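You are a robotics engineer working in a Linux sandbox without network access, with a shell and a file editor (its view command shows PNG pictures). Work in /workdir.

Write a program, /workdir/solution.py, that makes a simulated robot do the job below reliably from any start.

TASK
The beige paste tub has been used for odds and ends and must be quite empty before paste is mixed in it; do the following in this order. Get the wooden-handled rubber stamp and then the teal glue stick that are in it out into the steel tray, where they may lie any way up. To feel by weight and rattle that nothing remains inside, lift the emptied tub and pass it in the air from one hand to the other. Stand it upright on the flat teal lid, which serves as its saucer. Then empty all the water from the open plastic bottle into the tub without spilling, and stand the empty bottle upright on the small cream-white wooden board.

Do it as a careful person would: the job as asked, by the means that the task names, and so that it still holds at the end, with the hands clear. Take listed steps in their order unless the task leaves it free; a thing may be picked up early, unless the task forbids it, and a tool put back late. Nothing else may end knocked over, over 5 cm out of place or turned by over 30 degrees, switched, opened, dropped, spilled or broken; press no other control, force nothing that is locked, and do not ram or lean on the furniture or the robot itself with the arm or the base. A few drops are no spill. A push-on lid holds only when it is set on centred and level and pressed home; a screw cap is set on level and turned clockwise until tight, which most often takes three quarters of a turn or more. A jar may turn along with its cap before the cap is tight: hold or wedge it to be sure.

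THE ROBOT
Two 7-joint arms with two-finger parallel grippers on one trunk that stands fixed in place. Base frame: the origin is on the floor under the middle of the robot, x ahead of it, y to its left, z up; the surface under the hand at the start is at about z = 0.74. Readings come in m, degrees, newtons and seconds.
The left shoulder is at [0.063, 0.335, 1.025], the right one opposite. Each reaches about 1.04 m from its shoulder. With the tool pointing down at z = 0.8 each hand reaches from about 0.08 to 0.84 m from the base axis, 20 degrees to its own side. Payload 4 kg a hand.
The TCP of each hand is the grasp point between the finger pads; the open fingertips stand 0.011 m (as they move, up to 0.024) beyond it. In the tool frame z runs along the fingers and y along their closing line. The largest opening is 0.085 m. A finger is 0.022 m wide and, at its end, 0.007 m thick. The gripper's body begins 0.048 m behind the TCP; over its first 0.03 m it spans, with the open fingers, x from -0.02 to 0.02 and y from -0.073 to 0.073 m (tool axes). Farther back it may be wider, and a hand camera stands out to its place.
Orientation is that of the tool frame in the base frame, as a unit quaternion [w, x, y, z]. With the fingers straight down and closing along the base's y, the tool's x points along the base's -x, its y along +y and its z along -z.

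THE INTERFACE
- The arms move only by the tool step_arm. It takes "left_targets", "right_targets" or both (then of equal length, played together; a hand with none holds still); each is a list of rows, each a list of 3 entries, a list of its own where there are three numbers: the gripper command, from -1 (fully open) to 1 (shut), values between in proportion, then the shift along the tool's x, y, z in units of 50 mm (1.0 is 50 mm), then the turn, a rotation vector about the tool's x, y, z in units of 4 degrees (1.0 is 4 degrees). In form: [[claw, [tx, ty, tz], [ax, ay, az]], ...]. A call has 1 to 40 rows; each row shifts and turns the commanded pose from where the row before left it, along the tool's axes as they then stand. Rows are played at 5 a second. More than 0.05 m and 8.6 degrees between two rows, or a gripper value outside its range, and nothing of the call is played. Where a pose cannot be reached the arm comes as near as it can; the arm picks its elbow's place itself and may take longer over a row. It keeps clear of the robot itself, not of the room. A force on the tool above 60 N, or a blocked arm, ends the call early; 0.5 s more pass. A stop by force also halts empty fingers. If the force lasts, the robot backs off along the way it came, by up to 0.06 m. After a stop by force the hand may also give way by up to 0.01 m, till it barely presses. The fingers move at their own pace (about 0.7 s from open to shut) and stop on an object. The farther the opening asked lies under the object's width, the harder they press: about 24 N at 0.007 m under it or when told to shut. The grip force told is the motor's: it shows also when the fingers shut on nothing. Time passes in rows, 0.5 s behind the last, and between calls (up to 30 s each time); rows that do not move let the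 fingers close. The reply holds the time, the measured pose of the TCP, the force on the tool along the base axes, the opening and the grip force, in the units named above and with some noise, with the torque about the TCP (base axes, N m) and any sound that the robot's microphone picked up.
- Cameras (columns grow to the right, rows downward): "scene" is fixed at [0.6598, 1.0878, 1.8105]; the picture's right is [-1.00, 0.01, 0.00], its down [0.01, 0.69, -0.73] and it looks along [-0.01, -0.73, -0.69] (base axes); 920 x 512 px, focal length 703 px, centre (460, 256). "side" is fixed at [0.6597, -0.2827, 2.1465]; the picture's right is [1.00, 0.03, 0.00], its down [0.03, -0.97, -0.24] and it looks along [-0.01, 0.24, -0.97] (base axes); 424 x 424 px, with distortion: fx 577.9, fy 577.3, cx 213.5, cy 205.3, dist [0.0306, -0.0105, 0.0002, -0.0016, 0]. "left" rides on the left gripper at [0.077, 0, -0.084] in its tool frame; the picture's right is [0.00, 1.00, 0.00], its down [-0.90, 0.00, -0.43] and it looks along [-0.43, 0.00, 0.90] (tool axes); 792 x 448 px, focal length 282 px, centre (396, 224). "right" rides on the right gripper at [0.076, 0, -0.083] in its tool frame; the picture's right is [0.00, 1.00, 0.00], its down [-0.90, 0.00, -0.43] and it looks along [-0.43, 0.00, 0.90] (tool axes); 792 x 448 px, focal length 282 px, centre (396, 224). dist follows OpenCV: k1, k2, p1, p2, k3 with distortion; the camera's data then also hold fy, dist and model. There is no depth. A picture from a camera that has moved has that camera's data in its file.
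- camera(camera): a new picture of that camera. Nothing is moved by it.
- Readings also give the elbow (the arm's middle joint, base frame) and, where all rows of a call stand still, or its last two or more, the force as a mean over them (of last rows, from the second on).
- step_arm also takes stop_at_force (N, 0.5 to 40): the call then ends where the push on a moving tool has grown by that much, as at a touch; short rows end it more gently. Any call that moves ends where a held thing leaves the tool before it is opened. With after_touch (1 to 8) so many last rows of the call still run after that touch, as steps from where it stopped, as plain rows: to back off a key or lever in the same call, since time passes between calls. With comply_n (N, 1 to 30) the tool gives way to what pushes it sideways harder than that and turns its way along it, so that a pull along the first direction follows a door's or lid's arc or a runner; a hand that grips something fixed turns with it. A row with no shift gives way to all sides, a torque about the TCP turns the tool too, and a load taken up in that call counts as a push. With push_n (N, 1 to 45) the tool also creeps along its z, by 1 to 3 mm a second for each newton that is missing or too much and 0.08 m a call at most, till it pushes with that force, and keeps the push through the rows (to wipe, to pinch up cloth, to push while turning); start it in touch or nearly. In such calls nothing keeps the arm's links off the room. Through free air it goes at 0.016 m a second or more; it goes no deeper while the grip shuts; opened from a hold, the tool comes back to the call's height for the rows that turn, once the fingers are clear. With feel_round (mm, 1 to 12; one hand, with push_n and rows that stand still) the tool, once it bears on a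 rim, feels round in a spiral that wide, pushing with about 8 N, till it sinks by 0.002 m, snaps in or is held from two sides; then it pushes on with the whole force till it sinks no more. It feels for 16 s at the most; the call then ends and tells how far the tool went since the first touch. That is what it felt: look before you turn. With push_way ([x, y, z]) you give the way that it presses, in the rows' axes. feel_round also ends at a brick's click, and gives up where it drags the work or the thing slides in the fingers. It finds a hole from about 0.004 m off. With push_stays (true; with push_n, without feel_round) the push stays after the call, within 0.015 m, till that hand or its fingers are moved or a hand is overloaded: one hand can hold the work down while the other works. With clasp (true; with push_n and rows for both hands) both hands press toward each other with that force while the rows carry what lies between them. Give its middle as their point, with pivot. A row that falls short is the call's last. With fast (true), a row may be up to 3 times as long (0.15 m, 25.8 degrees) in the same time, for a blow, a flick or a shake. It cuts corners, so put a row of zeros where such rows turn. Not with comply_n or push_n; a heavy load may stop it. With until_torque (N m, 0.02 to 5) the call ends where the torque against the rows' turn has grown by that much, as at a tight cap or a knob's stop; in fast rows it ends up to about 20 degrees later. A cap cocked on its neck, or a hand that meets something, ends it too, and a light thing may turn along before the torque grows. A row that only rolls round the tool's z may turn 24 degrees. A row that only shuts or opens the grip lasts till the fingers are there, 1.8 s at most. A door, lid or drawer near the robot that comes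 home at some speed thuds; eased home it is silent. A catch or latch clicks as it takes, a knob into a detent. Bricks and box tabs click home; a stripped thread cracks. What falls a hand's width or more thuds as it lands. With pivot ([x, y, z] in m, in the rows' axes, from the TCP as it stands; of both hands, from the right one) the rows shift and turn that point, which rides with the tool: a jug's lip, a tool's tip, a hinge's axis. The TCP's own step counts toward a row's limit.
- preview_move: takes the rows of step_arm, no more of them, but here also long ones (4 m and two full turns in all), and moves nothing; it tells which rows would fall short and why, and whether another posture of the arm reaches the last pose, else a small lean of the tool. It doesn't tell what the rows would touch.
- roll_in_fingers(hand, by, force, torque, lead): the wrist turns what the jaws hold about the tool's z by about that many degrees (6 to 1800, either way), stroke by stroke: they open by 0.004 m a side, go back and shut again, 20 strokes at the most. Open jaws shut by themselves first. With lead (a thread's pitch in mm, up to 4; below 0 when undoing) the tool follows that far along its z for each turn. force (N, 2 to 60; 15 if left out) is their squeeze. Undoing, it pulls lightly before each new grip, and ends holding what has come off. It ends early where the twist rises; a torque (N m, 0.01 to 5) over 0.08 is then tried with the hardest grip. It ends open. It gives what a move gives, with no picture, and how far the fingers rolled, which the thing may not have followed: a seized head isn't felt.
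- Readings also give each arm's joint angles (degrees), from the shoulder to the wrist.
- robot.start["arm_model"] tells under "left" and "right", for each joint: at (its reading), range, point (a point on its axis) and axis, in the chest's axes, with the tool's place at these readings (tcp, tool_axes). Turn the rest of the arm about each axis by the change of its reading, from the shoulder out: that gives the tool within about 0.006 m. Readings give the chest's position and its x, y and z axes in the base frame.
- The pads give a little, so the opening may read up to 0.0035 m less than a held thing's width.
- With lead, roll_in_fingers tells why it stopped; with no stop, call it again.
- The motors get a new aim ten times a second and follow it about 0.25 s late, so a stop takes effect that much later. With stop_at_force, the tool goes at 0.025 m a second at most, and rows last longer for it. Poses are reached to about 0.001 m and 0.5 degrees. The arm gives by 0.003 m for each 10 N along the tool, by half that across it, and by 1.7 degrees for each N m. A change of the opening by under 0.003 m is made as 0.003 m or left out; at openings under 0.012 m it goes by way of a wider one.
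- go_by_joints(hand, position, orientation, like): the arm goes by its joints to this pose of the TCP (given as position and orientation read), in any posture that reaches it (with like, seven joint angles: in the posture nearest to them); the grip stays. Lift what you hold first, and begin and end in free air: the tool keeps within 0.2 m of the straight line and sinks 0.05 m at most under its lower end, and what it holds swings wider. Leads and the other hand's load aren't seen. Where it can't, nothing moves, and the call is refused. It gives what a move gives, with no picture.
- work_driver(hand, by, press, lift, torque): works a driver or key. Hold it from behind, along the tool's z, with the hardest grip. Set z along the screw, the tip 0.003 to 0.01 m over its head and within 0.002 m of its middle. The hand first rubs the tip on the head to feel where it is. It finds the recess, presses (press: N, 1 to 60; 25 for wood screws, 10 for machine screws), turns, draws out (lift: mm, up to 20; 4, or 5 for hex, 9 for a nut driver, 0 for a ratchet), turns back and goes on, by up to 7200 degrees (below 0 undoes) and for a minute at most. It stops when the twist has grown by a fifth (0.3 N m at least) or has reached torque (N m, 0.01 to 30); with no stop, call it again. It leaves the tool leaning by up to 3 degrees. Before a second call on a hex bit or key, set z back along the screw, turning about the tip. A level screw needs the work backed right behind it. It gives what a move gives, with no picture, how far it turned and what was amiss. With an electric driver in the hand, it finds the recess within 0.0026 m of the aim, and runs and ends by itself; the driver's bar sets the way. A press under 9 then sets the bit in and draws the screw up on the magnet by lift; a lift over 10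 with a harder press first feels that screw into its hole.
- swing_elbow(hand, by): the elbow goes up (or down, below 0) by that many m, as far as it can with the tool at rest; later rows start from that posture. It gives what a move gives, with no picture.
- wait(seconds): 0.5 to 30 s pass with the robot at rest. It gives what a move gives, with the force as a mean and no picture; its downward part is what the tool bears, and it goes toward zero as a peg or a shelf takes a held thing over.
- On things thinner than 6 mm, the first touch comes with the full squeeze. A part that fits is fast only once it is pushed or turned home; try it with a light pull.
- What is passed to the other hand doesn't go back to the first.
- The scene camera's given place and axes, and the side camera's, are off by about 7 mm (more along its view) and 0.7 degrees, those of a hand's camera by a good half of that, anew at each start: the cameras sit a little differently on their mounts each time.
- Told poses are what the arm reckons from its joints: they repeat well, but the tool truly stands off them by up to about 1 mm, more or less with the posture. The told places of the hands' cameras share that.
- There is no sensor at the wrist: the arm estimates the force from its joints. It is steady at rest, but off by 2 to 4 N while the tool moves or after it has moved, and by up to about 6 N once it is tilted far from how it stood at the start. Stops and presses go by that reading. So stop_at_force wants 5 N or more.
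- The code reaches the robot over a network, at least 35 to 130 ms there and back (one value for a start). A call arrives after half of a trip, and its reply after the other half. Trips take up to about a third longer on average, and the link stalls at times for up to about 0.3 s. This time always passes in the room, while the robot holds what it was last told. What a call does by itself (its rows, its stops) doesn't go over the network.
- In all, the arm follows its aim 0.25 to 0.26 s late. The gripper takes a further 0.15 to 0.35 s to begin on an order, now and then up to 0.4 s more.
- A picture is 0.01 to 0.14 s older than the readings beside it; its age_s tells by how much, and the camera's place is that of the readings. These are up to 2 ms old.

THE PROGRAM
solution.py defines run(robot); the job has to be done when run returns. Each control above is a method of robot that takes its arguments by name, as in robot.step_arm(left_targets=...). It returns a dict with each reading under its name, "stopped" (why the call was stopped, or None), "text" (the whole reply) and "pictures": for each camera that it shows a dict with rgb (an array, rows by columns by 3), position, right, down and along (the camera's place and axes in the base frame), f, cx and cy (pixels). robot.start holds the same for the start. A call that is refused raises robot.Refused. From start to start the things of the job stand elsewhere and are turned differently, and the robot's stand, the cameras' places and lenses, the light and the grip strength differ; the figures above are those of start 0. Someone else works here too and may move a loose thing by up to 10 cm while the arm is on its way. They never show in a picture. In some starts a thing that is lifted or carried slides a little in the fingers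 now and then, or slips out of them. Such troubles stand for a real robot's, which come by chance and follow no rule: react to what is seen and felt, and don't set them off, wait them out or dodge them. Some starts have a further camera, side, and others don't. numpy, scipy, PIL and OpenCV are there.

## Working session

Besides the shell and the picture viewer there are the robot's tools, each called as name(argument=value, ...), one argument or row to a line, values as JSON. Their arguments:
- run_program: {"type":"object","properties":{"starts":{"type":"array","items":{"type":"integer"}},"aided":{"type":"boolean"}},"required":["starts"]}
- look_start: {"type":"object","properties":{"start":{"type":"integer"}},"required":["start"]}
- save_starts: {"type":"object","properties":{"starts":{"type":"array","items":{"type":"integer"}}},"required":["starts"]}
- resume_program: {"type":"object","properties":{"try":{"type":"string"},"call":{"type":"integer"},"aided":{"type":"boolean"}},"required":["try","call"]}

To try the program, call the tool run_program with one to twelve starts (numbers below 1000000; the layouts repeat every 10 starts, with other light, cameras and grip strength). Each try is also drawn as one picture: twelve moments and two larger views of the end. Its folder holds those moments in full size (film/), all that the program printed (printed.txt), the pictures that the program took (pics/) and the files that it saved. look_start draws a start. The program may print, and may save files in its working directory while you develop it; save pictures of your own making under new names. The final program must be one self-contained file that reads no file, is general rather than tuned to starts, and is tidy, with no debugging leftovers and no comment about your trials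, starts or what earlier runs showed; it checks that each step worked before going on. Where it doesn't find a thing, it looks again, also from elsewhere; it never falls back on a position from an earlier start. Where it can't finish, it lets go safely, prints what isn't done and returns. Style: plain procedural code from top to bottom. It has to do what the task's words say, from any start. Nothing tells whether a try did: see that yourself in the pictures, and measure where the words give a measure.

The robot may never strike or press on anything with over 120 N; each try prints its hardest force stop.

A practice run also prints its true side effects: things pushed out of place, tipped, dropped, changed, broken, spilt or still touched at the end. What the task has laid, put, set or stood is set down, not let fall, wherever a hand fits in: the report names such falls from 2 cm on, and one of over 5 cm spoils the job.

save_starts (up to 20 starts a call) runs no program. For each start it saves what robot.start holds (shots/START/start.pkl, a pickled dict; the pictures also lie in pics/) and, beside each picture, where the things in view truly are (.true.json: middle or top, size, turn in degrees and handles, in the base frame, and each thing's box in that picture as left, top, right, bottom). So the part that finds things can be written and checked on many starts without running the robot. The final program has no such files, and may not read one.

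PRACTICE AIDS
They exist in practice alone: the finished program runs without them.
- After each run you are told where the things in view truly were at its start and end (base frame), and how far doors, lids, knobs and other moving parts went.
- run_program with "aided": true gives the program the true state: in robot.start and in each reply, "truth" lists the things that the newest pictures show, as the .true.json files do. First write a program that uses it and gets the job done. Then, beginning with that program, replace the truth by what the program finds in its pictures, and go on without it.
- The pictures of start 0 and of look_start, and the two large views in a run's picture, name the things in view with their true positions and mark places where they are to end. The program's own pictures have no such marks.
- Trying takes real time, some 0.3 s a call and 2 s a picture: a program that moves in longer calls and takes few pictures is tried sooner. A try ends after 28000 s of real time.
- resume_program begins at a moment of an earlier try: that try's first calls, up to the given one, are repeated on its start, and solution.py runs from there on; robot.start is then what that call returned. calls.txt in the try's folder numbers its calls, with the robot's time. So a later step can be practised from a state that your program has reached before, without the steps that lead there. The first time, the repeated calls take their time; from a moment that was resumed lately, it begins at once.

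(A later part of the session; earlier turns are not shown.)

```bash
cd /workdir && wc -l src/*.py && cat src/a_kin.py
```

```text
  255 src/a_kin.py
   59 src/b_move.py
  175 src/c_plan.py
   71 src/d_see.py
   54 src/d_zcal.py
   33 src/dbg.py
  261 src/e_fit.py
   22 src/log.py
  930 total
"""Empty the paste tub, pass it from hand to hand onto its lid, fill it and put the bottle away."""
import itertools

import cv2
import numpy as np
from scipy import ndimage
from scipy.optimize import least_squares, minimize
from scipy.spatial.transform import Rotation

# Sizes of the things, in metres.
TABLE = 0.74
TUB_HEIGHT, TUB_RIM, TUB_FOOT = 0.075, 0.0535, 0.046
LID_RADIUS, LID_HEIGHT = 0.057, 0.013
BOTTLE_RADIUS, BOTTLE_HEIGHT, MOUTH_RADIUS = 0.032, 0.213, 0.013
BOARD_SIZE, BOARD_HEIGHT = (0.26, 0.12), 0.008
TRAY_SIZE, TRAY_HEIGHT, TRAY_FLOOR = (0.275, 0.15), 0.027, 0.004
STAMP_SIZE, KNOB_RADIUS, KNOB_HEIGHT = (0.062, 0.032), 0.016, 0.062
GLUE_RADIUS, GLUE_LENGTH = 0.0125, 0.097
FULL_OPENING = 0.0853

HANDS = ("left", "right")
OTHER = {"left": "right", "right": "left"}
UP = np.array([0.0, 0.0, 1.0])

state = {}


class Trouble(Exception):
    """A step could not be done."""


# ---------------------------------------------------------------- geometry

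def unit(v):
    v = np.asarray(v, float)
    return v / np.maximum(np.linalg.norm(v, axis=-1, keepdims=True), 1e-12)


def heading(degrees):
    a = np.radians(degrees)
    return np.stack([np.cos(a), np.sin(a), np.zeros_like(a)], -1)


def bearing(v):
    return np.degrees(np.arctan2(v[..., 1], v[..., 0]))


def angle_between(a, b):
    return np.degrees(np.arccos(np.clip(np.sum(unit(a) * unit(b), -1), -1, 1)))


def turn(axis, degrees):
    return Rotation.from_rotvec(unit(axis) * np.radians(degrees)).as_matrix()


def swing(a, b):
    """The smallest turn that takes direction a to direction b."""
    return turn(np.cross(a, b) + [1e-12, 0, 0], angle_between(a, b))


def frame(rotation, position):
    pose = np.eye(4)
    pose[:3, :3], pose[:3, 3] = rotation, position
    return pose


def tool(position, yaw, pitch, roll=0.0):
    """Tool pose pointing toward yaw and pitch degrees below level, the camera on top at no roll."""
    level = np.array([[0, 0, 1.0], [0, -1, 0], [1, 0, 0]])
    return frame(turn(UP, yaw) @ turn([0, 1, 0], pitch) @ level @ turn(UP, roll), position)


def shifted(pose, by):
    pose = np.array(pose)
    pose[..., :3, 3] += by
    return pose


def backed(pose, distance):
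    return shifted(pose, -distance * pose[..., :3, 2])


def raised(pose, height):
    pose = np.array(pose)
    pose[..., 2, 3] = np.maximum(pose[..., 2, 3], height)
    return pose


def turned(pose, rotation, about):
    return frame(rotation @ pose[:3, :3], about + rotation @ (pose[:3, 3] - about))


def place(pose, points):
    return np.asarray(points) @ np.swapaxes(pose[..., :3, :3], -1, -2) + (
        pose[..., :3, 3] if np.ndim(points) == 1 else pose[..., None, :3, 3])


def local(pose, points):
    return (np.asarray(points) - pose[:3, 3]) @ pose[:3, :3]


def between(a, b, step, step_degrees):
    """Evenly spaced poses after a up to b; both may be stacks of poses."""
    a, b = np.broadcast_arrays(a, b)
    spin = Rotation.from_matrix(np.swapaxes(a[..., :3, :3], -1, -2) @ b[..., :3, :3]).as_rotvec()
    shift = b[..., :3, 3] - a[..., :3, 3]
    count = int(np.ceil(max(1e-6, np.linalg.norm(shift, axis=-1).max() / step,
                            np.degrees(np.linalg.norm(spin, axis=-1).max()) / step_degrees)))
    poses = []
    for k in range(1, count + 1):
        pose = shifted(a, shift * k / count)
        pose[..., :3, :3] = a[..., :3, :3] @ Rotation.from_rotvec(spin * k / count).as_matrix()
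        poses.append(pose)
    return poses


# ---------------------------------------------------------------- arm model

def load_arm_models(start):
    chest = frame(np.array(start["chest axes"]).T, start["chest position"])
    state["arm"] = {}
    for hand in HANDS:
        model = start["arm_model"][hand]
        axes = unit(np.array(model["axis"]) @ chest[:3, :3].T)
        state["arm"][hand] = {
            "at": np.array(model["at"]), "range": np.array(model["range"]), "axes": axes,
            "cross": np.array([np.cross(np.eye(3), a) for a in axes]),
            "points": place(chest, np.array(model["point"])),
            "tool": chest @ frame(Rotation.from_matrix(np.array(model["tool_axes"]).T).as_matrix(), model["tcp"])}


def forward(hand, joints):
    """Tool poses, joint points and joint axes for a stack of joint angles."""
    arm = state["arm"][hand]
    angles = np.radians(joints - arm["at"])[..., None, None]
    turns = np.eye(3) + np.sin(angles) * arm["cross"] + (1 - np.cos(angles)) * (arm["cross"] @ arm["cross"])
    pose = np.tile(np.eye(4), (len(joints), 1, 1))
    link = pose.copy()
    points, axes = np.empty((len(joints), 7, 3)), np.empty((len(joints), 7, 3))
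    for k, point in enumerate(arm["points"]):
        points[:, k] = pose[:, :3, :3] @ point + pose[:, :3, 3]
        axes[:, k] = pose[:, :3, :3] @ arm["axes"][k]
        link[:, :3, :3], link[:, :3, 3] = turns[:, k], point - turns[:, k] @ point
        pose = pose @ link
    return pose @ arm["tool"], points, axes


def inverse(hand, goals, joints, rounds):
    """Least-motion joint angles for a stack of tool poses, and by how much each falls short."""
    low, high = state["arm"][hand]["range"].T
    for k in range(rounds + 1):
        pose, points, axes = forward(hand, joints)
        spin = Rotation.from_matrix(goals[..., :3, :3] @ np.swapaxes(pose[:, :3, :3], 1, 2)).as_rotvec()
        error = np.hstack([goals[..., :3, 3] - pose[:, :3, 3], 0.3 * spin])
        miss = np.linalg.norm(error, axis=1)
        if k == rounds or miss.max() < 2e-4:
            return joints, miss
        error *= np.minimum(1, 0.1 / np.maximum(miss, 1e-9))[:, None]
        jacobian = np.concatenate([np.cross(axes, pose[:, None, :3, 3] - points), 0.3 * axes], 2)
        gram = np.swapaxes(jacobian, 1, 2) @ jacobian + 2e-4 * np.eye(6)
        step = (jacobian @ np.linalg.solve(gram, error[..., None]))[..., 0]
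        joints = np.clip(joints + np.degrees(step), low, high)


def seed_postures(hand, goals):
    """Elbow-up postures for each goal: three swings of the elbow, the wrist bent either way."""
    side = 1 if hand == "right" else -1
    shoulder = state["arm"][hand]["points"][1]
    aim = side * bearing(backed(goals, 0.31)[:, :3, 3] - shoulder)
    seeds = []
    for elbow, flip in itertools.product((0, 25, -25), (0, 1)):
        joints = np.tile([0.0, 40, -elbow, 80, 0, 45, 0], (len(goals), 1))
        joints[:, 0] = aim - elbow
        joints = inverse(hand, goals, joints, 40)[0] if not flip else flipped(hand, goals, seeds[-1])
        seeds.append(joints)
    return np.concatenate(seeds), np.tile(np.arange(len(goals)), len(seeds))


def flipped(hand, goals, joints):
    joints = joints.copy()
    joints[:, [4, 6]] = joints[:, [4, 6]] % 360 - 180
    joints[:, 5] *= -1
    return inverse(hand, goals, joints, 15)[0]


# ---------------------------------------------------------------- clearances

def fingertip(opening):
    """How far the fingertips stand beyond the TCP."""
    return np.sqrt(0.0575 ** 2 - (0.037 - (FULL_OPENING - opening) / 2) ** 2) - 0.033


def hand_balls(opening):
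    """The hand as balls (x, y, z, radius) in the tool frame; the first PAD_BALLS are the pads."""
    half, tip = opening / 2, fingertip(opening)
    shut = 0.8 * (1 - opening / FULL_OPENING)
    knuckle = np.array([0.0306 + 0.0317 * np.cos(shut - 0.12), -0.0835 + 0.0317 * np.sin(shut - 0.12)])
    bars = [((half + 0.004, tip - 0.004), (half + 0.004, tip - 0.028), 4, 0.007, 0.0045),
            ((half + 0.008, tip - 0.034), (half + 0.019, tip - 0.046), 2, 0.006, 0.008),
            ((half + 0.0256, tip - 0.051), knuckle, 4, 0.006, 0.008),
            ((half + 0.0075, tip - 0.046), (0.0132, -0.0775), 3, 0.0125, 0.007)]
    balls = [(x, side * y, z, radius) for a, b, count, wide, radius in bars
             for y, z in np.linspace(a, b, count) for side in (-1, 1) for x in (-wide, wide)]
    balls += [(0, -0.018, -0.088, 0.027), (0, 0.018, -0.088, 0.027), (0, 0, -0.115, 0.04), (0, 0, -0.15, 0.042),
              (0, 0, -0.19, 0.046), (0, 0, -0.235, 0.046), (0, 0, -0.275, 0.048), (0, 0, -0.31, 0.058),
              (0.075, 0, -0.099, 0.025), (0.05, 0, -0.115, 0.018), (-0.038, 0, -0.097, 0.024),
              (0.056, -0.03, -0.14, 0.02), (0.056, 0, -0.14, 0.02), (0.056, 0.03, -0.14, 0.02)]
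    return np.array(balls)


PAD_BALLS, FINGER_BALLS = 16, 52


def placed_balls(pose, balls):
    centres = place(pose, balls[:, :3])
    return np.concatenate([centres, np.broadcast_to(balls[:, 3:], centres.shape[:-1] + (1,))], -1)


def link_balls(points):
    """Upper arm and forearm as balls, for a stack of joint points."""
    centres = [points[:, a] + (points[:, b] - points[:, a]) * k
               for a, b, shares in ((1, 3, (0.4, 0.6, 0.8, 1)), (3, 5, (0.2, 0.4, 0.6, 0.8))) for k in shares]
    return np.concatenate([np.stack(centres, 1), np.full((len(points), len(centres), 1), 0.055)], -1)


def rod(a, b, radius):
    """A rod with round ends, as balls."""
    count = int(np.linalg.norm(np.subtract(b, a)) / (0.6 * radius)) + 2
    return np.column_stack([np.linspace(a, b, count), np.full(count, radius)])


def gaps(balls, others):
    """For each ball, the gap to the nearest of the others."""
    a, b = balls[..., :3], others[..., :3]
    square = (a * a).sum(-1)[..., None] + (b * b).sum(-1)[..., None, :] - 2 * a @ np.swapaxes(b, -1, -2)
    return (np.sqrt(np.maximum(square, 0)) - others[..., None, :, 3]).min(-1) - balls[..., 3]


def tub_gaps(balls, tub):
    """For each ball, the gap to the wall of a tub with this pose (origin under its foot)."""
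    points = local(tub, balls[..., :3])
    flat = np.stack([np.hypot(points[..., 0], points[..., 1]) - TUB_FOOT, points[..., 2]], -1)
    wall = np.array([TUB_RIM - TUB_FOOT, TUB_HEIGHT])
    along = np.clip(flat @ wall / (wall @ wall), 0, 1)
    return np.linalg.norm(flat - along[..., None] * wall, axis=-1) - balls[..., 3] - 0.001


def trunk_gaps(balls):
    """For each ball, the gap to the robot's own shelf, mast and arm bases."""
    points = balls[..., :3]
    shelf = np.linalg.norm(np.maximum(np.abs(points - [0.06, 0, 0.845]) - [0.085, 0.45, 0.03], 0), axis=-1)
    mast = np.hypot(points[..., 0] - 0.04, points[..., 1]) - 0.03
    bases = np.linalg.norm([points[..., 0] - 0.06, np.abs(points[..., 1]) - 0.33,
                            np.maximum(points[..., 2] - 1.03, 0)], axis=0) - 0.055
    return np.minimum(np.minimum(shelf, mast), bases) - balls[..., 3]
```

```bash
cd /workdir && cat src/b_move.py src/c_plan.py
```

```text
# ---------------------------------------------------------------- talking to the robot

def call(control, **arguments):
    reply = getattr(state["robot"], control)(**arguments)
    if "left_position" in reply:
        state["now"] = reply
    return reply


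def pose_of(hand):
    w, x, y, z = state["now"][hand + "_orientation"]
    return frame(Rotation.from_quat([x, y, z, w]).as_matrix(), state["now"][hand + "_position"])


def joints_of(hand):
    return np.array(state["now"][hand + "_joint angles"])


def opening_of(hand):
    return state["now"][hand + "_gripper_width"]


def claw(hand):
    return float(np.clip(1 - 2 * state["asked"][hand] / FULL_OPENING, -1, 1))


def set_opening(hand, opening):
    state["asked"][hand] = opening
    call("step_arm", **{hand + "_targets": [[claw(hand), [0, 0, 0], [0, 0, 0]]]})
    return opening_of(hand)


def rows_through(hand, poses):
    rows, last = [], pose_of(hand)
    for pose in poses:
        spin = Rotation.from_matrix(last[:3, :3].T @ pose[:3, :3]).as_rotvec(degrees=True)
        rows.append([claw(hand), (local(last, pose[:3, 3]) / 0.05).tolist(), (spin / 4).tolist()])
        last = pose
    return rows


def play(hand, poses, **options):
    """One row for each pose. Returns why the hand stopped early, or None."""
    rows = rows_through(hand, poses)
    for first in range(0, len(rows), 40):
        stopped = call("step_arm", **{hand + "_targets": rows[first:first + 40]}, **options)["stopped"]
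        if stopped:
            return stopped
    return None


def glide(hand, route, step=0.03, step_degrees=6.0, **options):
    """Go along straight lines through the poses of a route."""
    poses = [pose_of(hand)]
    for goal in np.reshape(route, (-1, 4, 4)):
        poses += between(poses[-1], goal, step, step_degrees)
    return play(hand, poses[1:], **options)


# ---------------------------------------------------------------- planning

SAFE_HEIGHT = 1.07
WRIST = 0.31

# Each thing as balls in its own frame, whose origin is the middle of its foot.
SHAPES = {
    "bottle": np.vstack([rod([0, 0, 0.026], [0, 0, 0.135], 0.033), rod([0, 0, 0.162], [0, 0, 0.163], 0.026),
                         rod([0, 0, 0.183], [0, 0, 0.2], 0.017)]),
    "glue": rod([0, 0, 0.01], [0, 0, GLUE_LENGTH - 0.01], 0.0135),
    "stamp": np.vstack([rod([0, 0, 0.03], [0, 0, KNOB_HEIGHT], KNOB_RADIUS),
                        rod([-0.018, 0, 0.012], [0.018, 0, 0.012], 0.019)]),
    "tub": np.array([[*(radius * heading(a) + height * UP), 0.014] for a in range(0, 360, 30) for radius, height
                     in ((0.013, 0.012), (0.034, 0.012), (0.038, 0.038), (0.041, 0.064))])}


def arm_balls(hand):
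    links = link_balls(forward(hand, joints_of(hand)[None])[1])[0]
    return np.vstack([placed_balls(pose_of(hand), hand_balls(opening_of(hand))), links])


def thing_balls(skip):
    return np.vstack([placed_balls(pose, SHAPES[name]) for name, pose in state["things"].items()
                      if name in SHAPES and name not in skip] + [[0, 0, 0, 0.1]])


def surroundings(hand, opening=None, skip=(), load=None, other=None, pinch=False):
    """What a moving hand has to keep clear of. A load is a thing's name and its pose in the tool frame."""
    load = load or state["held"].get(hand)
    skip = [*skip, load and load[0]]
    return {"hand": hand_balls(opening_of(hand) if opening is None else opening),
            "load": placed_balls(load[1], SHAPES[load[0]]) if load else np.zeros((0, 4)),
            "other": arm_balls(OTHER[hand]) if other is None else other,
            "solid": thing_balls(skip + ["tub"]), "pinch": pinch,
            "tub": None if "tub" in skip else state["things"].get("tub")}


def room_for(poses, links, around):
    """How much room a stack of tool poses has: 1 is ample, 0 is none."""
    own = placed_balls(poses, np.vstack([around["hand"], around["load"]]))
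    balls = np.concatenate([own, links], 1)
    is_finger = np.arange(balls.shape[1]) < FINGER_BALLS
    is_load = np.zeros(balls.shape[1], bool)
    is_load[len(around["hand"]):own.shape[1]] = True
    gap = gaps(balls, around["solid"])
    if around["tub"] is not None:
        to_tub = tub_gaps(balls, around["tub"])
        if around["pinch"]:
            to_tub[:, :PAD_BALLS] = 1
        gap = np.minimum(gap, to_tub)
    room = (gap + 0.003 * is_load) / np.where(is_finger | is_load, 0.006, 0.025)
    back = np.linalg.norm(balls[..., :3] - poses[:, None, :3, 3], axis=-1)
    clutter = np.where(is_finger, 0, np.clip(0.3 * back, 0.02, 0.12))
    height = balls[..., 2] - balls[..., 3] - TABLE - clutter
    room = np.minimum(room, np.where(is_load, 1, height / np.where(is_finger, 0.003, 0.02)))
    room = np.minimum(room, gaps(balls, around["other"]) / np.where(back < 0.2, 0.02, 0.04))
    room[:, :own.shape[1]] = np.minimum(room[:, :own.shape[1]], trunk_gaps(own) / 0.04)
    return np.minimum(room.min(1), 1)


def room_for_hand(poses, around):
    return room_for(poses, np.zeros((len(poses), 0, 4)), around)


def ease(hand, joints, around):
    """Like room_for, for whole postures: also counts joint limits and a low elbow."""
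    low, high = state["arm"][hand]["range"].T
    pose, points, _ = forward(hand, joints)
    limits = (np.minimum(joints - low, high - joints) - 2) / [20, 20, 20, 16, 22, 16, 22]
    elbow = (points[:, 3, 2] - 0.95) / 0.15
    return np.minimum.reduce([room_for(pose, link_balls(points), around), limits.min(1), elbow])


def follow(hand, joints, routes, around):
    """The least ease along each route from each posture, and the postures at the end."""
    joints, margin = np.array(joints, float), np.ones(len(joints))
    last = forward(hand, joints)[0]
    for goal in np.swapaxes(routes, 0, 1):
        alive = np.flatnonzero(margin > 0)
        for poses in between(last[alive], goal[alive], 0.03, 8) if len(alive) else []:
            live = margin[alive] > 0
            if not live.any():
                break
            now = alive[live]
            joints[now], miss = inverse(hand, poses[live], joints[now], 6)
            margin[now] = np.where(miss > 0.003, -1, np.minimum(margin[now], ease(hand, joints[now], around)))
        last = goal
    return margin, joints


def gate(hand, poses, height=SAFE_HEIGHT):
    """Poses high over the things and in easy reach, from which these can be come at."""
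    poses = raised(poses, height)
    wrist = backed(poses, WRIST)[..., :3, 3] - state["arm"][hand]["points"][1]
    out = np.linalg.norm(wrist[..., :2], axis=-1)
    wanted = np.clip(out, np.sqrt(np.maximum(0.36 ** 2 - wrist[..., 2] ** 2, 0.04)),
                     np.sqrt(np.maximum(0.68 ** 2 - wrist[..., 2] ** 2, 0.04)))
    return shifted(poses, unit(wrist * [1, 1, 0]) * (wanted - out)[..., None])


def ways_to(hand, routes, around, by_joints=True):
    """All ways into these routes, as (score, route's index, lead-in, end posture), best first."""
    routes = np.asarray(routes)
    index = np.flatnonzero(room_for_hand(routes[:, -1], around) > 0)
    if not len(index):
        return []
    routes, now = routes[index], joints_of(hand)
    here = gate(hand, pose_of(hand))
    there = gate(hand, routes[:, 0])
    lifted = np.tile(raised(pose_of(hand), min(here[2, 3], pose_of(hand)[2, 3] + 0.06)), (len(routes), 1, 1))
    ways = []
    for cost, lead in ((0, []), (0.06, [lifted, np.tile(here, (len(routes), 1, 1)), there])):
        whole = np.concatenate([np.stack(lead, 1), routes], 1) if lead else routes
        margin, ends = follow(hand, np.tile(now, (len(routes), 1)), whole, around)
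        ways += [(margin[k] - cost - 0.0003 * np.abs(ends[k] - now).max(), index[k],
                  {"glide": whole[k, :len(lead) + 1]}, ends[k]) for k in np.flatnonzero(margin > 0)]
    if by_joints:
        seeds, of = seed_postures(hand, there)
        margin, ends = follow(hand, seeds, routes[of], around)
        ways += [(margin[k] - 0.15 - 0.0003 * np.abs(ends[k] - now).max(), index[of[k]],
                  {"joints": seeds[k], "glide": routes[of[k], :1]}, ends[k]) for k in np.flatnonzero(margin > 0)]
    return sorted(ways, key=lambda way: -way[0])


def best_ways(ways, liking):
    return sorted([(score + liking[k], k, lead, end) for score, k, lead, end in ways], key=lambda way: -way[0])


def rise(hand):
    """Bring a hand up over the things."""
    pose = pose_of(hand)
    if pose[2, 3] < SAFE_HEIGHT - 0.005:
        return glide(hand, [raised(pose, min(SAFE_HEIGHT, pose[2, 3] + 0.06)), gate(hand, pose)], 0.04)
    return None


def change_posture(hand, joints):
    """Go by joints to a high posture, on a way that is clear of the things. Says whether it did."""
    around = surroundings(hand)
    rise(hand)
    for height in (None, 1.2):
        goal = joints
        if height:
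            glide(hand, gate(hand, pose_of(hand), height), 0.04)
            goal = inverse(hand, gate(hand, forward(hand, joints[None])[0], height), joints[None], 30)[0][0]
        poses, points, _ = forward(hand, np.linspace(joints_of(hand), goal, 40))
        if room_for(poses, link_balls(points), around).min() < 0.5:
            continue
        x, y, z, w = Rotation.from_matrix(poses[-1, :3, :3]).as_quat()
        try:
            reply = call("go_by_joints", hand=hand, position=poses[-1, :3, 3].tolist(),
                         orientation=[w, x, y, z], like=goal.tolist())
        except state["robot"].Refused:
            continue
        if not reply["stopped"]:
            return not glide(hand, forward(hand, joints[None])[0]) if height else True
    return False


def enter(hand, ways, what):
    """Take the best way that works, up to the first pose of its route. Returns the route's index."""
    for _, index, lead, _ in ways[:6]:
        if "joints" in lead and not change_posture(hand, lead["joints"]):
            continue
        stopped = glide(hand, lead["glide"], 0.035, 8)
        if stopped:
            raise Trouble(f"the {hand} hand was stopped on its way to {what}: {stopped}")
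        return index
    raise Trouble(f"the {hand} hand finds no way to {what}")


def approach(hand, routes, liking, around, what, by_joints=True):
    return enter(hand, best_ways(ways_to(hand, routes, around, by_joints), liking), what)
```

```bash
cd /workdir && cat src/d_see.py src/d_zcal.py src/e_fit.py
```

```text
# ---------------------------------------------------------------- pictures

CAMERAS = HANDS + ("scene",)
SPHERE = unit([v for v in itertools.product((-1, 0, 1), repeat=3) if any(v)])


def view_of(camera, picture):
    """A picture with its camera's pose, and what the robot hides of it."""
    rgb = np.ascontiguousarray(picture["rgb"])
    lens = np.array([[picture["f"], 0, picture["cx"] - 0.5], [0, picture["f"], picture["cy"] - 0.5], [0, 0, 1.0]])
    if "dist" in picture:
        rgb = cv2.undistort(rgb, lens, np.array(picture["dist"], float))
    told = frame(np.column_stack([picture[k] for k in ("right", "down", "along")]), picture["position"])
    view = {"camera": camera, "rgb": rgb, "lens": lens, "told": told, "pose": told @ state["mount"][camera]}
    balls = np.vstack([arm_balls(hand)[:FINGER_BALLS + 2 if hand == camera else None] for hand in HANDS])
    view["robot"] = depth_of(view, balls + [0, 0, 0, 0.002]) - 0.015
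    view["free"] = (view["robot"] > 8).astype(np.float32)
    return view


def depth_of(view, balls):
    """For each pixel, how far off the nearest of these balls is."""
    distances = np.linalg.norm(balls[:, :3] - view["pose"][:3, 3], axis=1)
    outlines = pixels(view, balls[:, None, :3] + balls[:, None, 3:] * SPHERE)
    depth = np.full(view["rgb"].shape[:2], 9, np.float32)
    for k in np.argsort(-distances):
        if np.abs(outlines[k]).max() < 5000:
            cv2.fillConvexPoly(depth, cv2.convexHull(np.round(outlines[k]).astype(np.int32)), distances[k])
    return depth


def look(camera):
    return view_of(camera, call("camera", camera=camera)["pictures"][camera])


def look_all():
    return [look(camera) for camera in CAMERAS]


def pixels(view, points):
    """Where points appear in a view; far outside it for those behind the camera."""
    seen = local(view["pose"], points) @ view["lens"].T
    return np.where(seen[..., 2:] > 0.004, seen[..., :2] / np.maximum(seen[..., 2:], 0.004), -9999)


def rays(view, spots):
    return unit(np.concatenate([spots, np.ones_like(spots[..., :1])], -1)
                @ np.linalg.inv(view["lens"]).T @ view["pose"][:3, :3].T)


def on_level(view, spots, height):
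    """The points at this height that these pixels show."""
    eye, ray = view["pose"][:3, 3], rays(view, spots)
    return eye + ray * ((height - eye[2]) / np.minimum(ray[..., 2], -1e-3))[..., None]


def sample(image, spots):
    """The image's values at these places, zero outside of it."""
    spots = np.asarray(spots, np.float32)
    flat = spots.reshape(-1, 2)
    flat = np.vstack([flat, np.zeros((-len(flat) % 256, 2), np.float32)]).reshape(-1, 256, 2)
    values = cv2.remap(image, flat, None, cv2.INTER_LINEAR)
    return values.reshape((-1,) + image.shape[2:])[:spots.size // 2].reshape(spots.shape[:-1] + image.shape[2:])


def grid(middle, half, step, height):
    """Level points around a place; the first index goes with x."""
    x, y = (middle[k] + np.arange(-half[k], half[k] + step / 2, step) for k in (0, 1))
    return np.stack(np.broadcast_arrays(x[:, None], y[None], height), -1)


def table_pattern(view, points):
    """The table as seen from straight above, evened out in contrast, and where that is valid."""
    spots = pixels(view, points)
    grey = sample(np.log(view["rgb"].astype(np.float32).mean(2) + 20), spots)
    ray = points - view["pose"][:3, 3]
    sharp = (ray ** 2).sum(-1) / np.abs(ray[..., 2]) < 0.005 * view["lens"][0, 0]
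    valid = cv2.erode(((sample(view["free"], spots) > 0.99) & sharp).astype(np.uint8), np.ones((25, 25)))
    detail = cv2.GaussianBlur(grey, (0, 0), 1.0) - cv2.GaussianBlur(grey, (0, 0), 5)
    detail /= np.sqrt(cv2.GaussianBlur(detail ** 2, (0, 0), 5)) + 0.004
    return np.clip(128 + 45 * detail, 0, 255).astype(np.uint8), valid


def table_matches(views):
    """For pairs of views, the pixels that show the same spots of the table."""
    points = grid((0.65, 0), (0.45, 0.66), 0.002, TABLE)
    patterns = [table_pattern(view, points) for view in views]
    matches = []
    for a, b in itertools.combinations(range(len(views)), 2):
        (first, valid_a), (second, valid_b) = patterns[a], patterns[b]
        here = cv2.goodFeaturesToTrack(first, 300, 0.1, 12, mask=valid_a & valid_b, blockSize=11)
        if here is None:
            continue
        there, found, error = cv2.calcOpticalFlowPyrLK(first, second, here, None, winSize=(21, 21), maxLevel=2)
        good = (found[:, 0] > 0) & (error[:, 0] < 20) & (np.linalg.norm(there - here, axis=2)[:, 0] < 20)
        if good.any():
            matches.append([(views[k], pixels(views[k], sample(points, spots[good, 0]))) for k, spots in ((a, here), (b, there))])
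    return matches


def calibrate(views):
    """Find how the cameras truly sit on their mounts, from what several views show of the table."""
    spread = np.array([[0.004] * 3 + [0.007] * 3] * 2 + [[0.008] * 3 + [0.012] * 3])

    def mount(values):
        for camera, row in zip(HANDS + ("scene",), values.reshape(3, 6) * spread):
            state["mount"][camera] = frame(Rotation.from_rotvec(row[3:]).as_matrix(), row[:3])
        for view in views:
            view["pose"] = view["told"] @ state["mount"][view["camera"]]

    def misfit(values, matches, noise):
        mount(values)
        apart = np.vstack([on_level(*a, TABLE) - on_level(*b, TABLE) for a, b in matches] + [np.zeros(3)])[:, :2] / noise
        length = np.maximum(np.linalg.norm(apart, axis=1, keepdims=True), 1e-9)
        return np.concatenate([values, (apart / length * np.sqrt(np.log1p(length ** 2))).ravel()])

    values = np.zeros(18)
    for noises in ((0.006, 0.002), (0.001, 0.0006)):
        matches = table_matches(views)
        for noise in noises:
            values = least_squares(misfit, values, args=(matches, noise), max_nfev=30).x
        mount(values)
    return values.reshape(3,6)*spread, matches


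# ---------------------------------------------------------------- fitting outlines to pictures

# Each colour as ranges of log(red / green), log(blue / green) and log(green), less the table's.
COLOURS = {"teal": ((-2.0, -0.62), (0.2, 0.72), (-1.5, 3)),
           "beige": ((-0.47, -0.17), (0.1, 0.41), (-1.5, 0.9)),
           "steel": ((-0.42, -0.14), (0.13, 0.45), (-1.2, 0.45)),
           "cream": ((-0.48, -0.24), (0.22, 0.43), (0.3, 3)),
           "wood": ((-0.19, 0.1), (-0.25, 0.17), (-0.6, 3)),
           "lit wood": ((-0.2, -0.04), (-0.1, 0.17), (-0.1, 3)),
           "table": ((-0.1, 0.15), (-0.2, 0.12), (-0.7, 0.5)),
           "yellow": ((-0.4, -0.05), (-3.0, -0.06), (-0.3, 3)),
           "label": ((-1.0, -0.22), (0.22, 2.0), (-1.0, 3))}


def solid(colour, rings, closed=True):
    """A convex body, or just its wall, given by rings of points from the foot up: its colour and its edges.

    Each edge is its middle, its direction, the normals of the faces on its two sides and the way out."""
    ahead = np.roll(rings, -1, 1)
    middles, sides = (rings + ahead) / 2, ahead - rings
    walls = unit(np.cross(sides[:-1] + sides[1:], np.diff(middles, axis=0)))
    top = np.broadcast_to(UP, walls[:1].shape)
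    faces = np.concatenate([-top * closed, walls, top * closed])
    out = faces[:-1] + faces[1:]
    if not closed:
        out[0], out[-1] = -UP, UP
    before = np.roll(walls, 1, 1)
    level = np.stack([middles, sides, faces[:-1], faces[1:], out], -2)
    upright = np.stack([(rings[1:] + rings[:-1]) / 2, np.diff(rings, axis=0), before, walls, before + walls], -2)
    edges = np.concatenate([level.reshape(-1, 5, 3), upright.reshape(-1, 5, 3)])
    return colour, edges[angle_between(edges[:, 2], edges[:, 3]) > 0.5]


def lathed(colour, radii, heights, facets, closed=True):
    radii, heights = np.broadcast_arrays(radii, heights)
    circle = heading(np.arange(facets) * 360 / facets)
    return solid(colour, radii[:, None, None] * circle + heights[:, None, None] * UP, closed)


def slab(colour, size, heights):
    corners = np.array([[1, 1, 0], [-1, 1, 0], [-1, -1, 0], [1, -1, 0]]) * [size[0] / 2, size[1] / 2, 0]
    ring = np.vstack([np.linspace(corners[k - 1], corners[k], 14 if k % 2 else 8, endpoint=False) for k in range(4)])
    return solid(colour, ring + np.array(heights)[:, None, None] * UP)


def ball(colour, radius, height):
    arc = np.radians(np.linspace(-80, 80, 9))
    return lathed(colour, radius * np.cos(arc), height + radius * np.sin(arc), 16)


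OUTLINES = {
    "tub": [lathed("beige", np.linspace(TUB_FOOT, TUB_RIM, 5), np.linspace(0, TUB_HEIGHT, 5), 48)],
    "lid": [lathed("teal", LID_RADIUS, [0, 0.01], 40)],
    "board": [slab("cream", BOARD_SIZE, [0.8 * BOARD_HEIGHT, BOARD_HEIGHT])],
    "tray": [slab("steel", TRAY_SIZE, [0, TRAY_HEIGHT])],
    "bottle": [lathed("label", BOTTLE_RADIUS, np.linspace(0.062, 0.1105, 4), 24, False),
               lathed("yellow", 0.0157, [0.197, 0.2017], 24, False)],
    "stamp": [ball("wood", KNOB_RADIUS, KNOB_HEIGHT), slab("wood", STAMP_SIZE, [0.004, 0.018])],
    "glue": [lathed("teal", [GLUE_RADIUS] * 5 + [0.009], [*np.linspace(0.0595, 0.094, 5), GLUE_LENGTH], 18),
             lathed("label", GLUE_RADIUS, np.linspace(0.002, 0.0595, 6), 18, False)],
    "stamp head": [ball("wood", KNOB_RADIUS, 0)],
    "glue head": [ball("teal", 0.015, 0)]}

# For the small things: how high on its axis the head is, and the colour that gives it away.
HEADS = {"stamp": (KNOB_HEIGHT, "lit wood"), "glue": (0.079, "teal")}


def note_table_colour(view):
    spots = pixels(view, grid((0.65, 0), (0.25, 0.35), 0.01, TABLE))
    colours = sample(view["rgb"], spots)[sample(view["free"], spots) > 0.99].astype(float)
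    brown = (colours[:, 0] > 1.2 * colours[:, 1]) & (colours[:, 1] > 1.15 * colours[:, 2])
    state["table colour"][view["camera"]] = np.log(np.median(colours[brown], 0) + 3).astype(np.float32)


def tones(view):
    """The picture in logarithms, less the table's colour."""
    if "tones" not in view:
        smooth = cv2.GaussianBlur(view["rgb"].astype(np.float32), (0, 0), 0.6)
        view["tones"] = np.log(smooth + 3) - state["table colour"][view["camera"]]
    return view["tones"]


def coloured(view, colour):
    """How well each pixel fits a colour, from 0 to 1."""
    if colour not in view:
        red, green, blue = np.moveaxis(tones(view), -1, 0)
        ranges = zip((red - green, blue - green, green), COLOURS[colour], (0.08, 0.08, 0.2))
        view[colour] = np.prod([np.clip(0.5 + np.minimum(value - low, high - value) / soft, 0, 1)
                                for value, (low, high), soft in ranges], 0)
    return view[colour]


def layers(view, name):
    """The tones, and as a fourth layer how far each pixel sees before something other than this thing."""
    if ("layers", name) not in view:
        clear = np.minimum(view["robot"], depth_of(view, thing_balls([name.split()[0]]) * [1, 1, 1, 0.85]) + 0.01)
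        clear[[0, -1]] = clear[:, [0, -1]] = 0
        view["layers", name] = np.dstack([tones(view), cv2.erode(clear, np.ones((3, 3)))])
    return view["layers", name]


def share_of(views, colour, points):
    """How much of this colour the views show at these points; the last but one index is pooled."""
    shown, seen = 0, 0.5
    for view in views:
        both = sample(np.dstack([coloured(view, colour) * view["free"], view["free"]]), pixels(view, points))
        shown, seen = shown + both[..., 0].sum(-1), seen + both[..., 1].sum(-1)
    return shown / seen


def agreement(view, name, poses, reach):
    """For each pose: the shares of a thing's outline that a view bears out, and that it shows at all."""
    to_camera = np.linalg.inv(view["pose"]) @ poses
    eyes = -np.einsum("bji,bj->bi", to_camera[:, :3, :3], to_camera[:, :3, 3])
    projection = (view["lens"] @ to_camera[:, :3]).astype(np.float32)
    shares = np.zeros((2, len(poses)))
    for colour, edges in OUTLINES[name]:
        middle, along, one, two, outward = np.moveaxis(edges, 1, 0)
        front, back = (eyes @ normal.T > (middle * normal).sum(1) for normal in (one, two))
        pose, edge = np.nonzero((front != back) | (front & ((one * two).sum(1) < 0.6)))
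        ray = middle[edge] - eyes[pose]
        distance = np.linalg.norm(ray, axis=1)
        across = np.cross(along[edge], ray)
        length = np.linalg.norm(across, axis=1) + 1e-12
        out = np.maximum(reach, 1.3 * distance / view["lens"][0, 0])[:, None]
        across *= (np.sign((across * outward[edge]).sum(1)) / length)[:, None]
        centre = np.einsum("nij,nj->ni", projection[pose, :, :3], middle[edge]) + projection[pose, :, 3]
        aside = np.einsum("nij,nj->ni", projection[pose, :, :3], across)
        probes = np.stack([centre - aside * np.minimum(out, 0.002 if colour == "yellow" else 1), centre + aside * out])
        spots = np.where(probes[..., 2:] > 0.01, probes[..., :2] / np.maximum(probes[..., 2:], 0.01), -9)
        (inner, outer), values = sample(coloured(view, colour), spots), sample(layers(view, name), spots)
        contrast = np.tanh(np.linalg.norm(values[0, :, :3] - values[1, :, :3], axis=1) / 0.5)
        crease = front[pose, edge] & back[pose, edge]
        fit = np.where(crease, np.maximum(inner, outer) * contrast, inner * (1 - outer + contrast) / 2)
        weight = np.where(crease, 0.5, 1) * length / distance
        seen = weight * (values[:, :, 3].min(0) > distance)
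        whole = np.bincount(pose, weight, len(poses)) + 1e-9
        shares += [np.bincount(pose, value, len(poses)) / whole for value in (seen * fit, seen)]
    return shares / len(OUTLINES[name])


def weighed(views, name, poses, reach):
    """The agreement of several views, each counting by how finely it shows the thing."""
    grains = [np.linalg.norm(poses[0, :3, 3] + 0.05 * UP - view["pose"][:3, 3]) / view["lens"][0, 0] for view in views]
    return np.array([agreement(view, name, poses, reach) * min(1, max(reach, 0.001) / grain) ** 2
                     for view, grain in zip(views, grains)])


def support(views, name, poses, reach=0.0015):
    """How strongly the views speak for each pose; what is hidden speaks neither for nor against."""
    parts = np.array_split(np.asarray(poses), len(poses) // 1000 + 1)
    return np.concatenate([[1, -0.3] @ weighed(views, name, part, reach).sum(0) for part in parts])


def match(views, name, pose):
    """How well the views bear out a pose, from 0 to 1."""
    fit, seen = weighed(views, name, pose[None], 0.0015).sum(0)[:, 0]
    return fit / (seen + 0.06)


def fit_pose(views, name, pose, spread, pivot=None, tries=2):
    """The pose near this one that the views bear out best.

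    The spread is how far to search, in m and degrees along and about the pivot's axes."""
    pivot = frame(np.eye(3), middle_of(name, pose)) if pivot is None else pivot
    spread = np.array(spread, float)
    random = np.random.default_rng(0)
    results = []
    for wide in np.linspace(1, 0.5, tries):
        mean, cover = np.zeros(6), wide ** 2 * np.eye(6)
        for reach in np.geomspace(np.clip(wide * spread[:3].max() / 2, 0.002, 0.008), 0.0006, 9):
            values = random.multivariate_normal(mean, cover, 35 * np.count_nonzero(spread) + 30) * (spread > 0)
            changes = np.tile(np.eye(4), (len(values), 1, 1))
            changes[:, :3, 3] = values[:, :3] * spread[:3]
            changes[:, :3, :3] = Rotation.from_rotvec(values[:, 3:] * spread[3:], degrees=True).as_matrix()
            poses = pivot @ changes @ np.linalg.inv(pivot) @ pose
            scores = support(views, name, poses, reach) - 0.003 * (values ** 2).sum(1)
            best = np.argsort(-scores)[:len(values) // 8]
            mean, cover = values[best].mean(0), 0.2 * cover + 0.8 * np.cov(values[best].T)
        results.append((scores[best[0]], poses[best[0]]))
    return max(results, key=lambda result: result[0])[1]


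def middle_of(name, pose):
    """The head of a small thing, the middle of the foot of any other."""
    return place(pose, UP * HEADS.get(name, [0])[0])


def peaks(poses, scores, apart):
    """The three best poses that lie some way apart."""
    for _ in range(3):
        best = poses[np.argmax(scores)]
        scores = np.where(np.linalg.norm(poses[:, :3, 3] - best[:3, 3], axis=1) < apart, -9, scores)
        yield best


def level_at(points):
    """The height of what a thing would stand on at these places."""
    level = np.full(np.shape(points)[:-1], TABLE)
    for name, size, height in (("lid", (0.09, 0.09), LID_HEIGHT), ("board", BOARD_SIZE, BOARD_HEIGHT),
                               ("tray", TRAY_SIZE, TRAY_FLOOR)):
        if name in state["things"]:
            on = (2 * np.abs(local(state["things"][name], points)[..., :2]) < size).all(-1)
            level = np.where(on, TABLE + height, level)
    return level


def search_standing(views, name, middle, half):
    """Likely poses of a thing that stands upright somewhere in a patch."""
    oblong = name in ("board", "tray")
    step = 0.014 if oblong else 0.006 if name == "bottle" else 0.008
    feet = grid(middle, half, step, TABLE).reshape(-1, 3)
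    if name in SHAPES:
        feet[:, 2] = level_at(feet)
    colour, edges = OUTLINES[name][0]
    share = share_of(views, colour, feet[:, None] + edges[::len(edges) // 12, 0] * [0.6, 0.6, 1])
    feet = feet[share >= min(0.35, 0.6 * share.max())]
    poses = np.concatenate([shifted(np.tile(frame(turn(UP, yaw), 0), (len(feet), 1, 1)), feet)
                            for yaw in range(0, 180, 6 if oblong else 180)])
    return [fit_pose(views, name, pose, [step, step, 0, 0, 0, 4 * oblong], tries=1)
            for pose in peaks(poses, support(views, name, poses, 0.6 * step), 3 * step)]


def search_loose(views, name, middle, half):
    """Likely poses of a small thing that may lie any way up: first its head is sought, then its turn."""
    height, colour = HEADS[name]
    heads = np.stack([grid(middle, half, 0.004, z) for z in TABLE + np.arange(0.012, 0.115, 0.005)]).reshape(-1, 1, 3)
    heads = heads[np.argsort(-share_of(views, colour, heads))[:6000], 0]
    heads = shifted(np.tile(np.eye(4), (len(heads), 1, 1)), heads)
    turns = np.tile(np.eye(4), (4000, 1, 1))
    turns[:, :3, :3] = Rotation.random(len(turns), 0).as_matrix()
    found = []
    for head in peaks(heads, support(views, name + " head", heads, 0.004), 0.02):
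        poses = backed(head @ turns, height)
        balls = placed_balls(poses, SHAPES[name])
        lowest = (balls[..., 2] - 0.7 * balls[..., 3]).min(1)
        poses = poses[np.argsort(np.abs(lowest - TABLE - 0.012))[:1200]]
        pose = poses[np.argmax(support(views, name, poses, 0.004) + 0.05 * poses[:, 2, 2])]
        found.append(fit_pose(views, name, pose, [0.003, 0.003, 0.004, 8, 8, 8]))
    return found


def find(name, views, anywhere=False):
    """Update a thing's pose from these views. Says whether they show it."""
    known = state["things"].get(name)
    poses = []
    if known is not None:
        spread = [0.003, 0.003, 0.003, 5, 5, 5] if name in HEADS else [0.004, 0.004, 0, 0, 0, 2 * (name in ("board", "tray"))]
        poses.append(fit_pose(views, name, known, spread))
    if not poses or match(views, name, poses[0]) < 0.6:
        patch = ((0.65, 0), (0.45, 0.6)) if anywhere or known is None else (known[:2, 3], (0.14, 0.14))
        poses += (search_loose if name in HEADS else search_standing)(views, name, *patch)
    pose = poses[np.argmax(support(views, name, poses))]
    if match(views, name, pose) < 0.38:
        return False
    if name in ("board", "tray") and known is not None and pose[:3, 0] @ known[:3, 0] < 0:
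        pose = pose @ frame(turn(UP, 180), 0)
    state["things"][name] = pose
    return True
```

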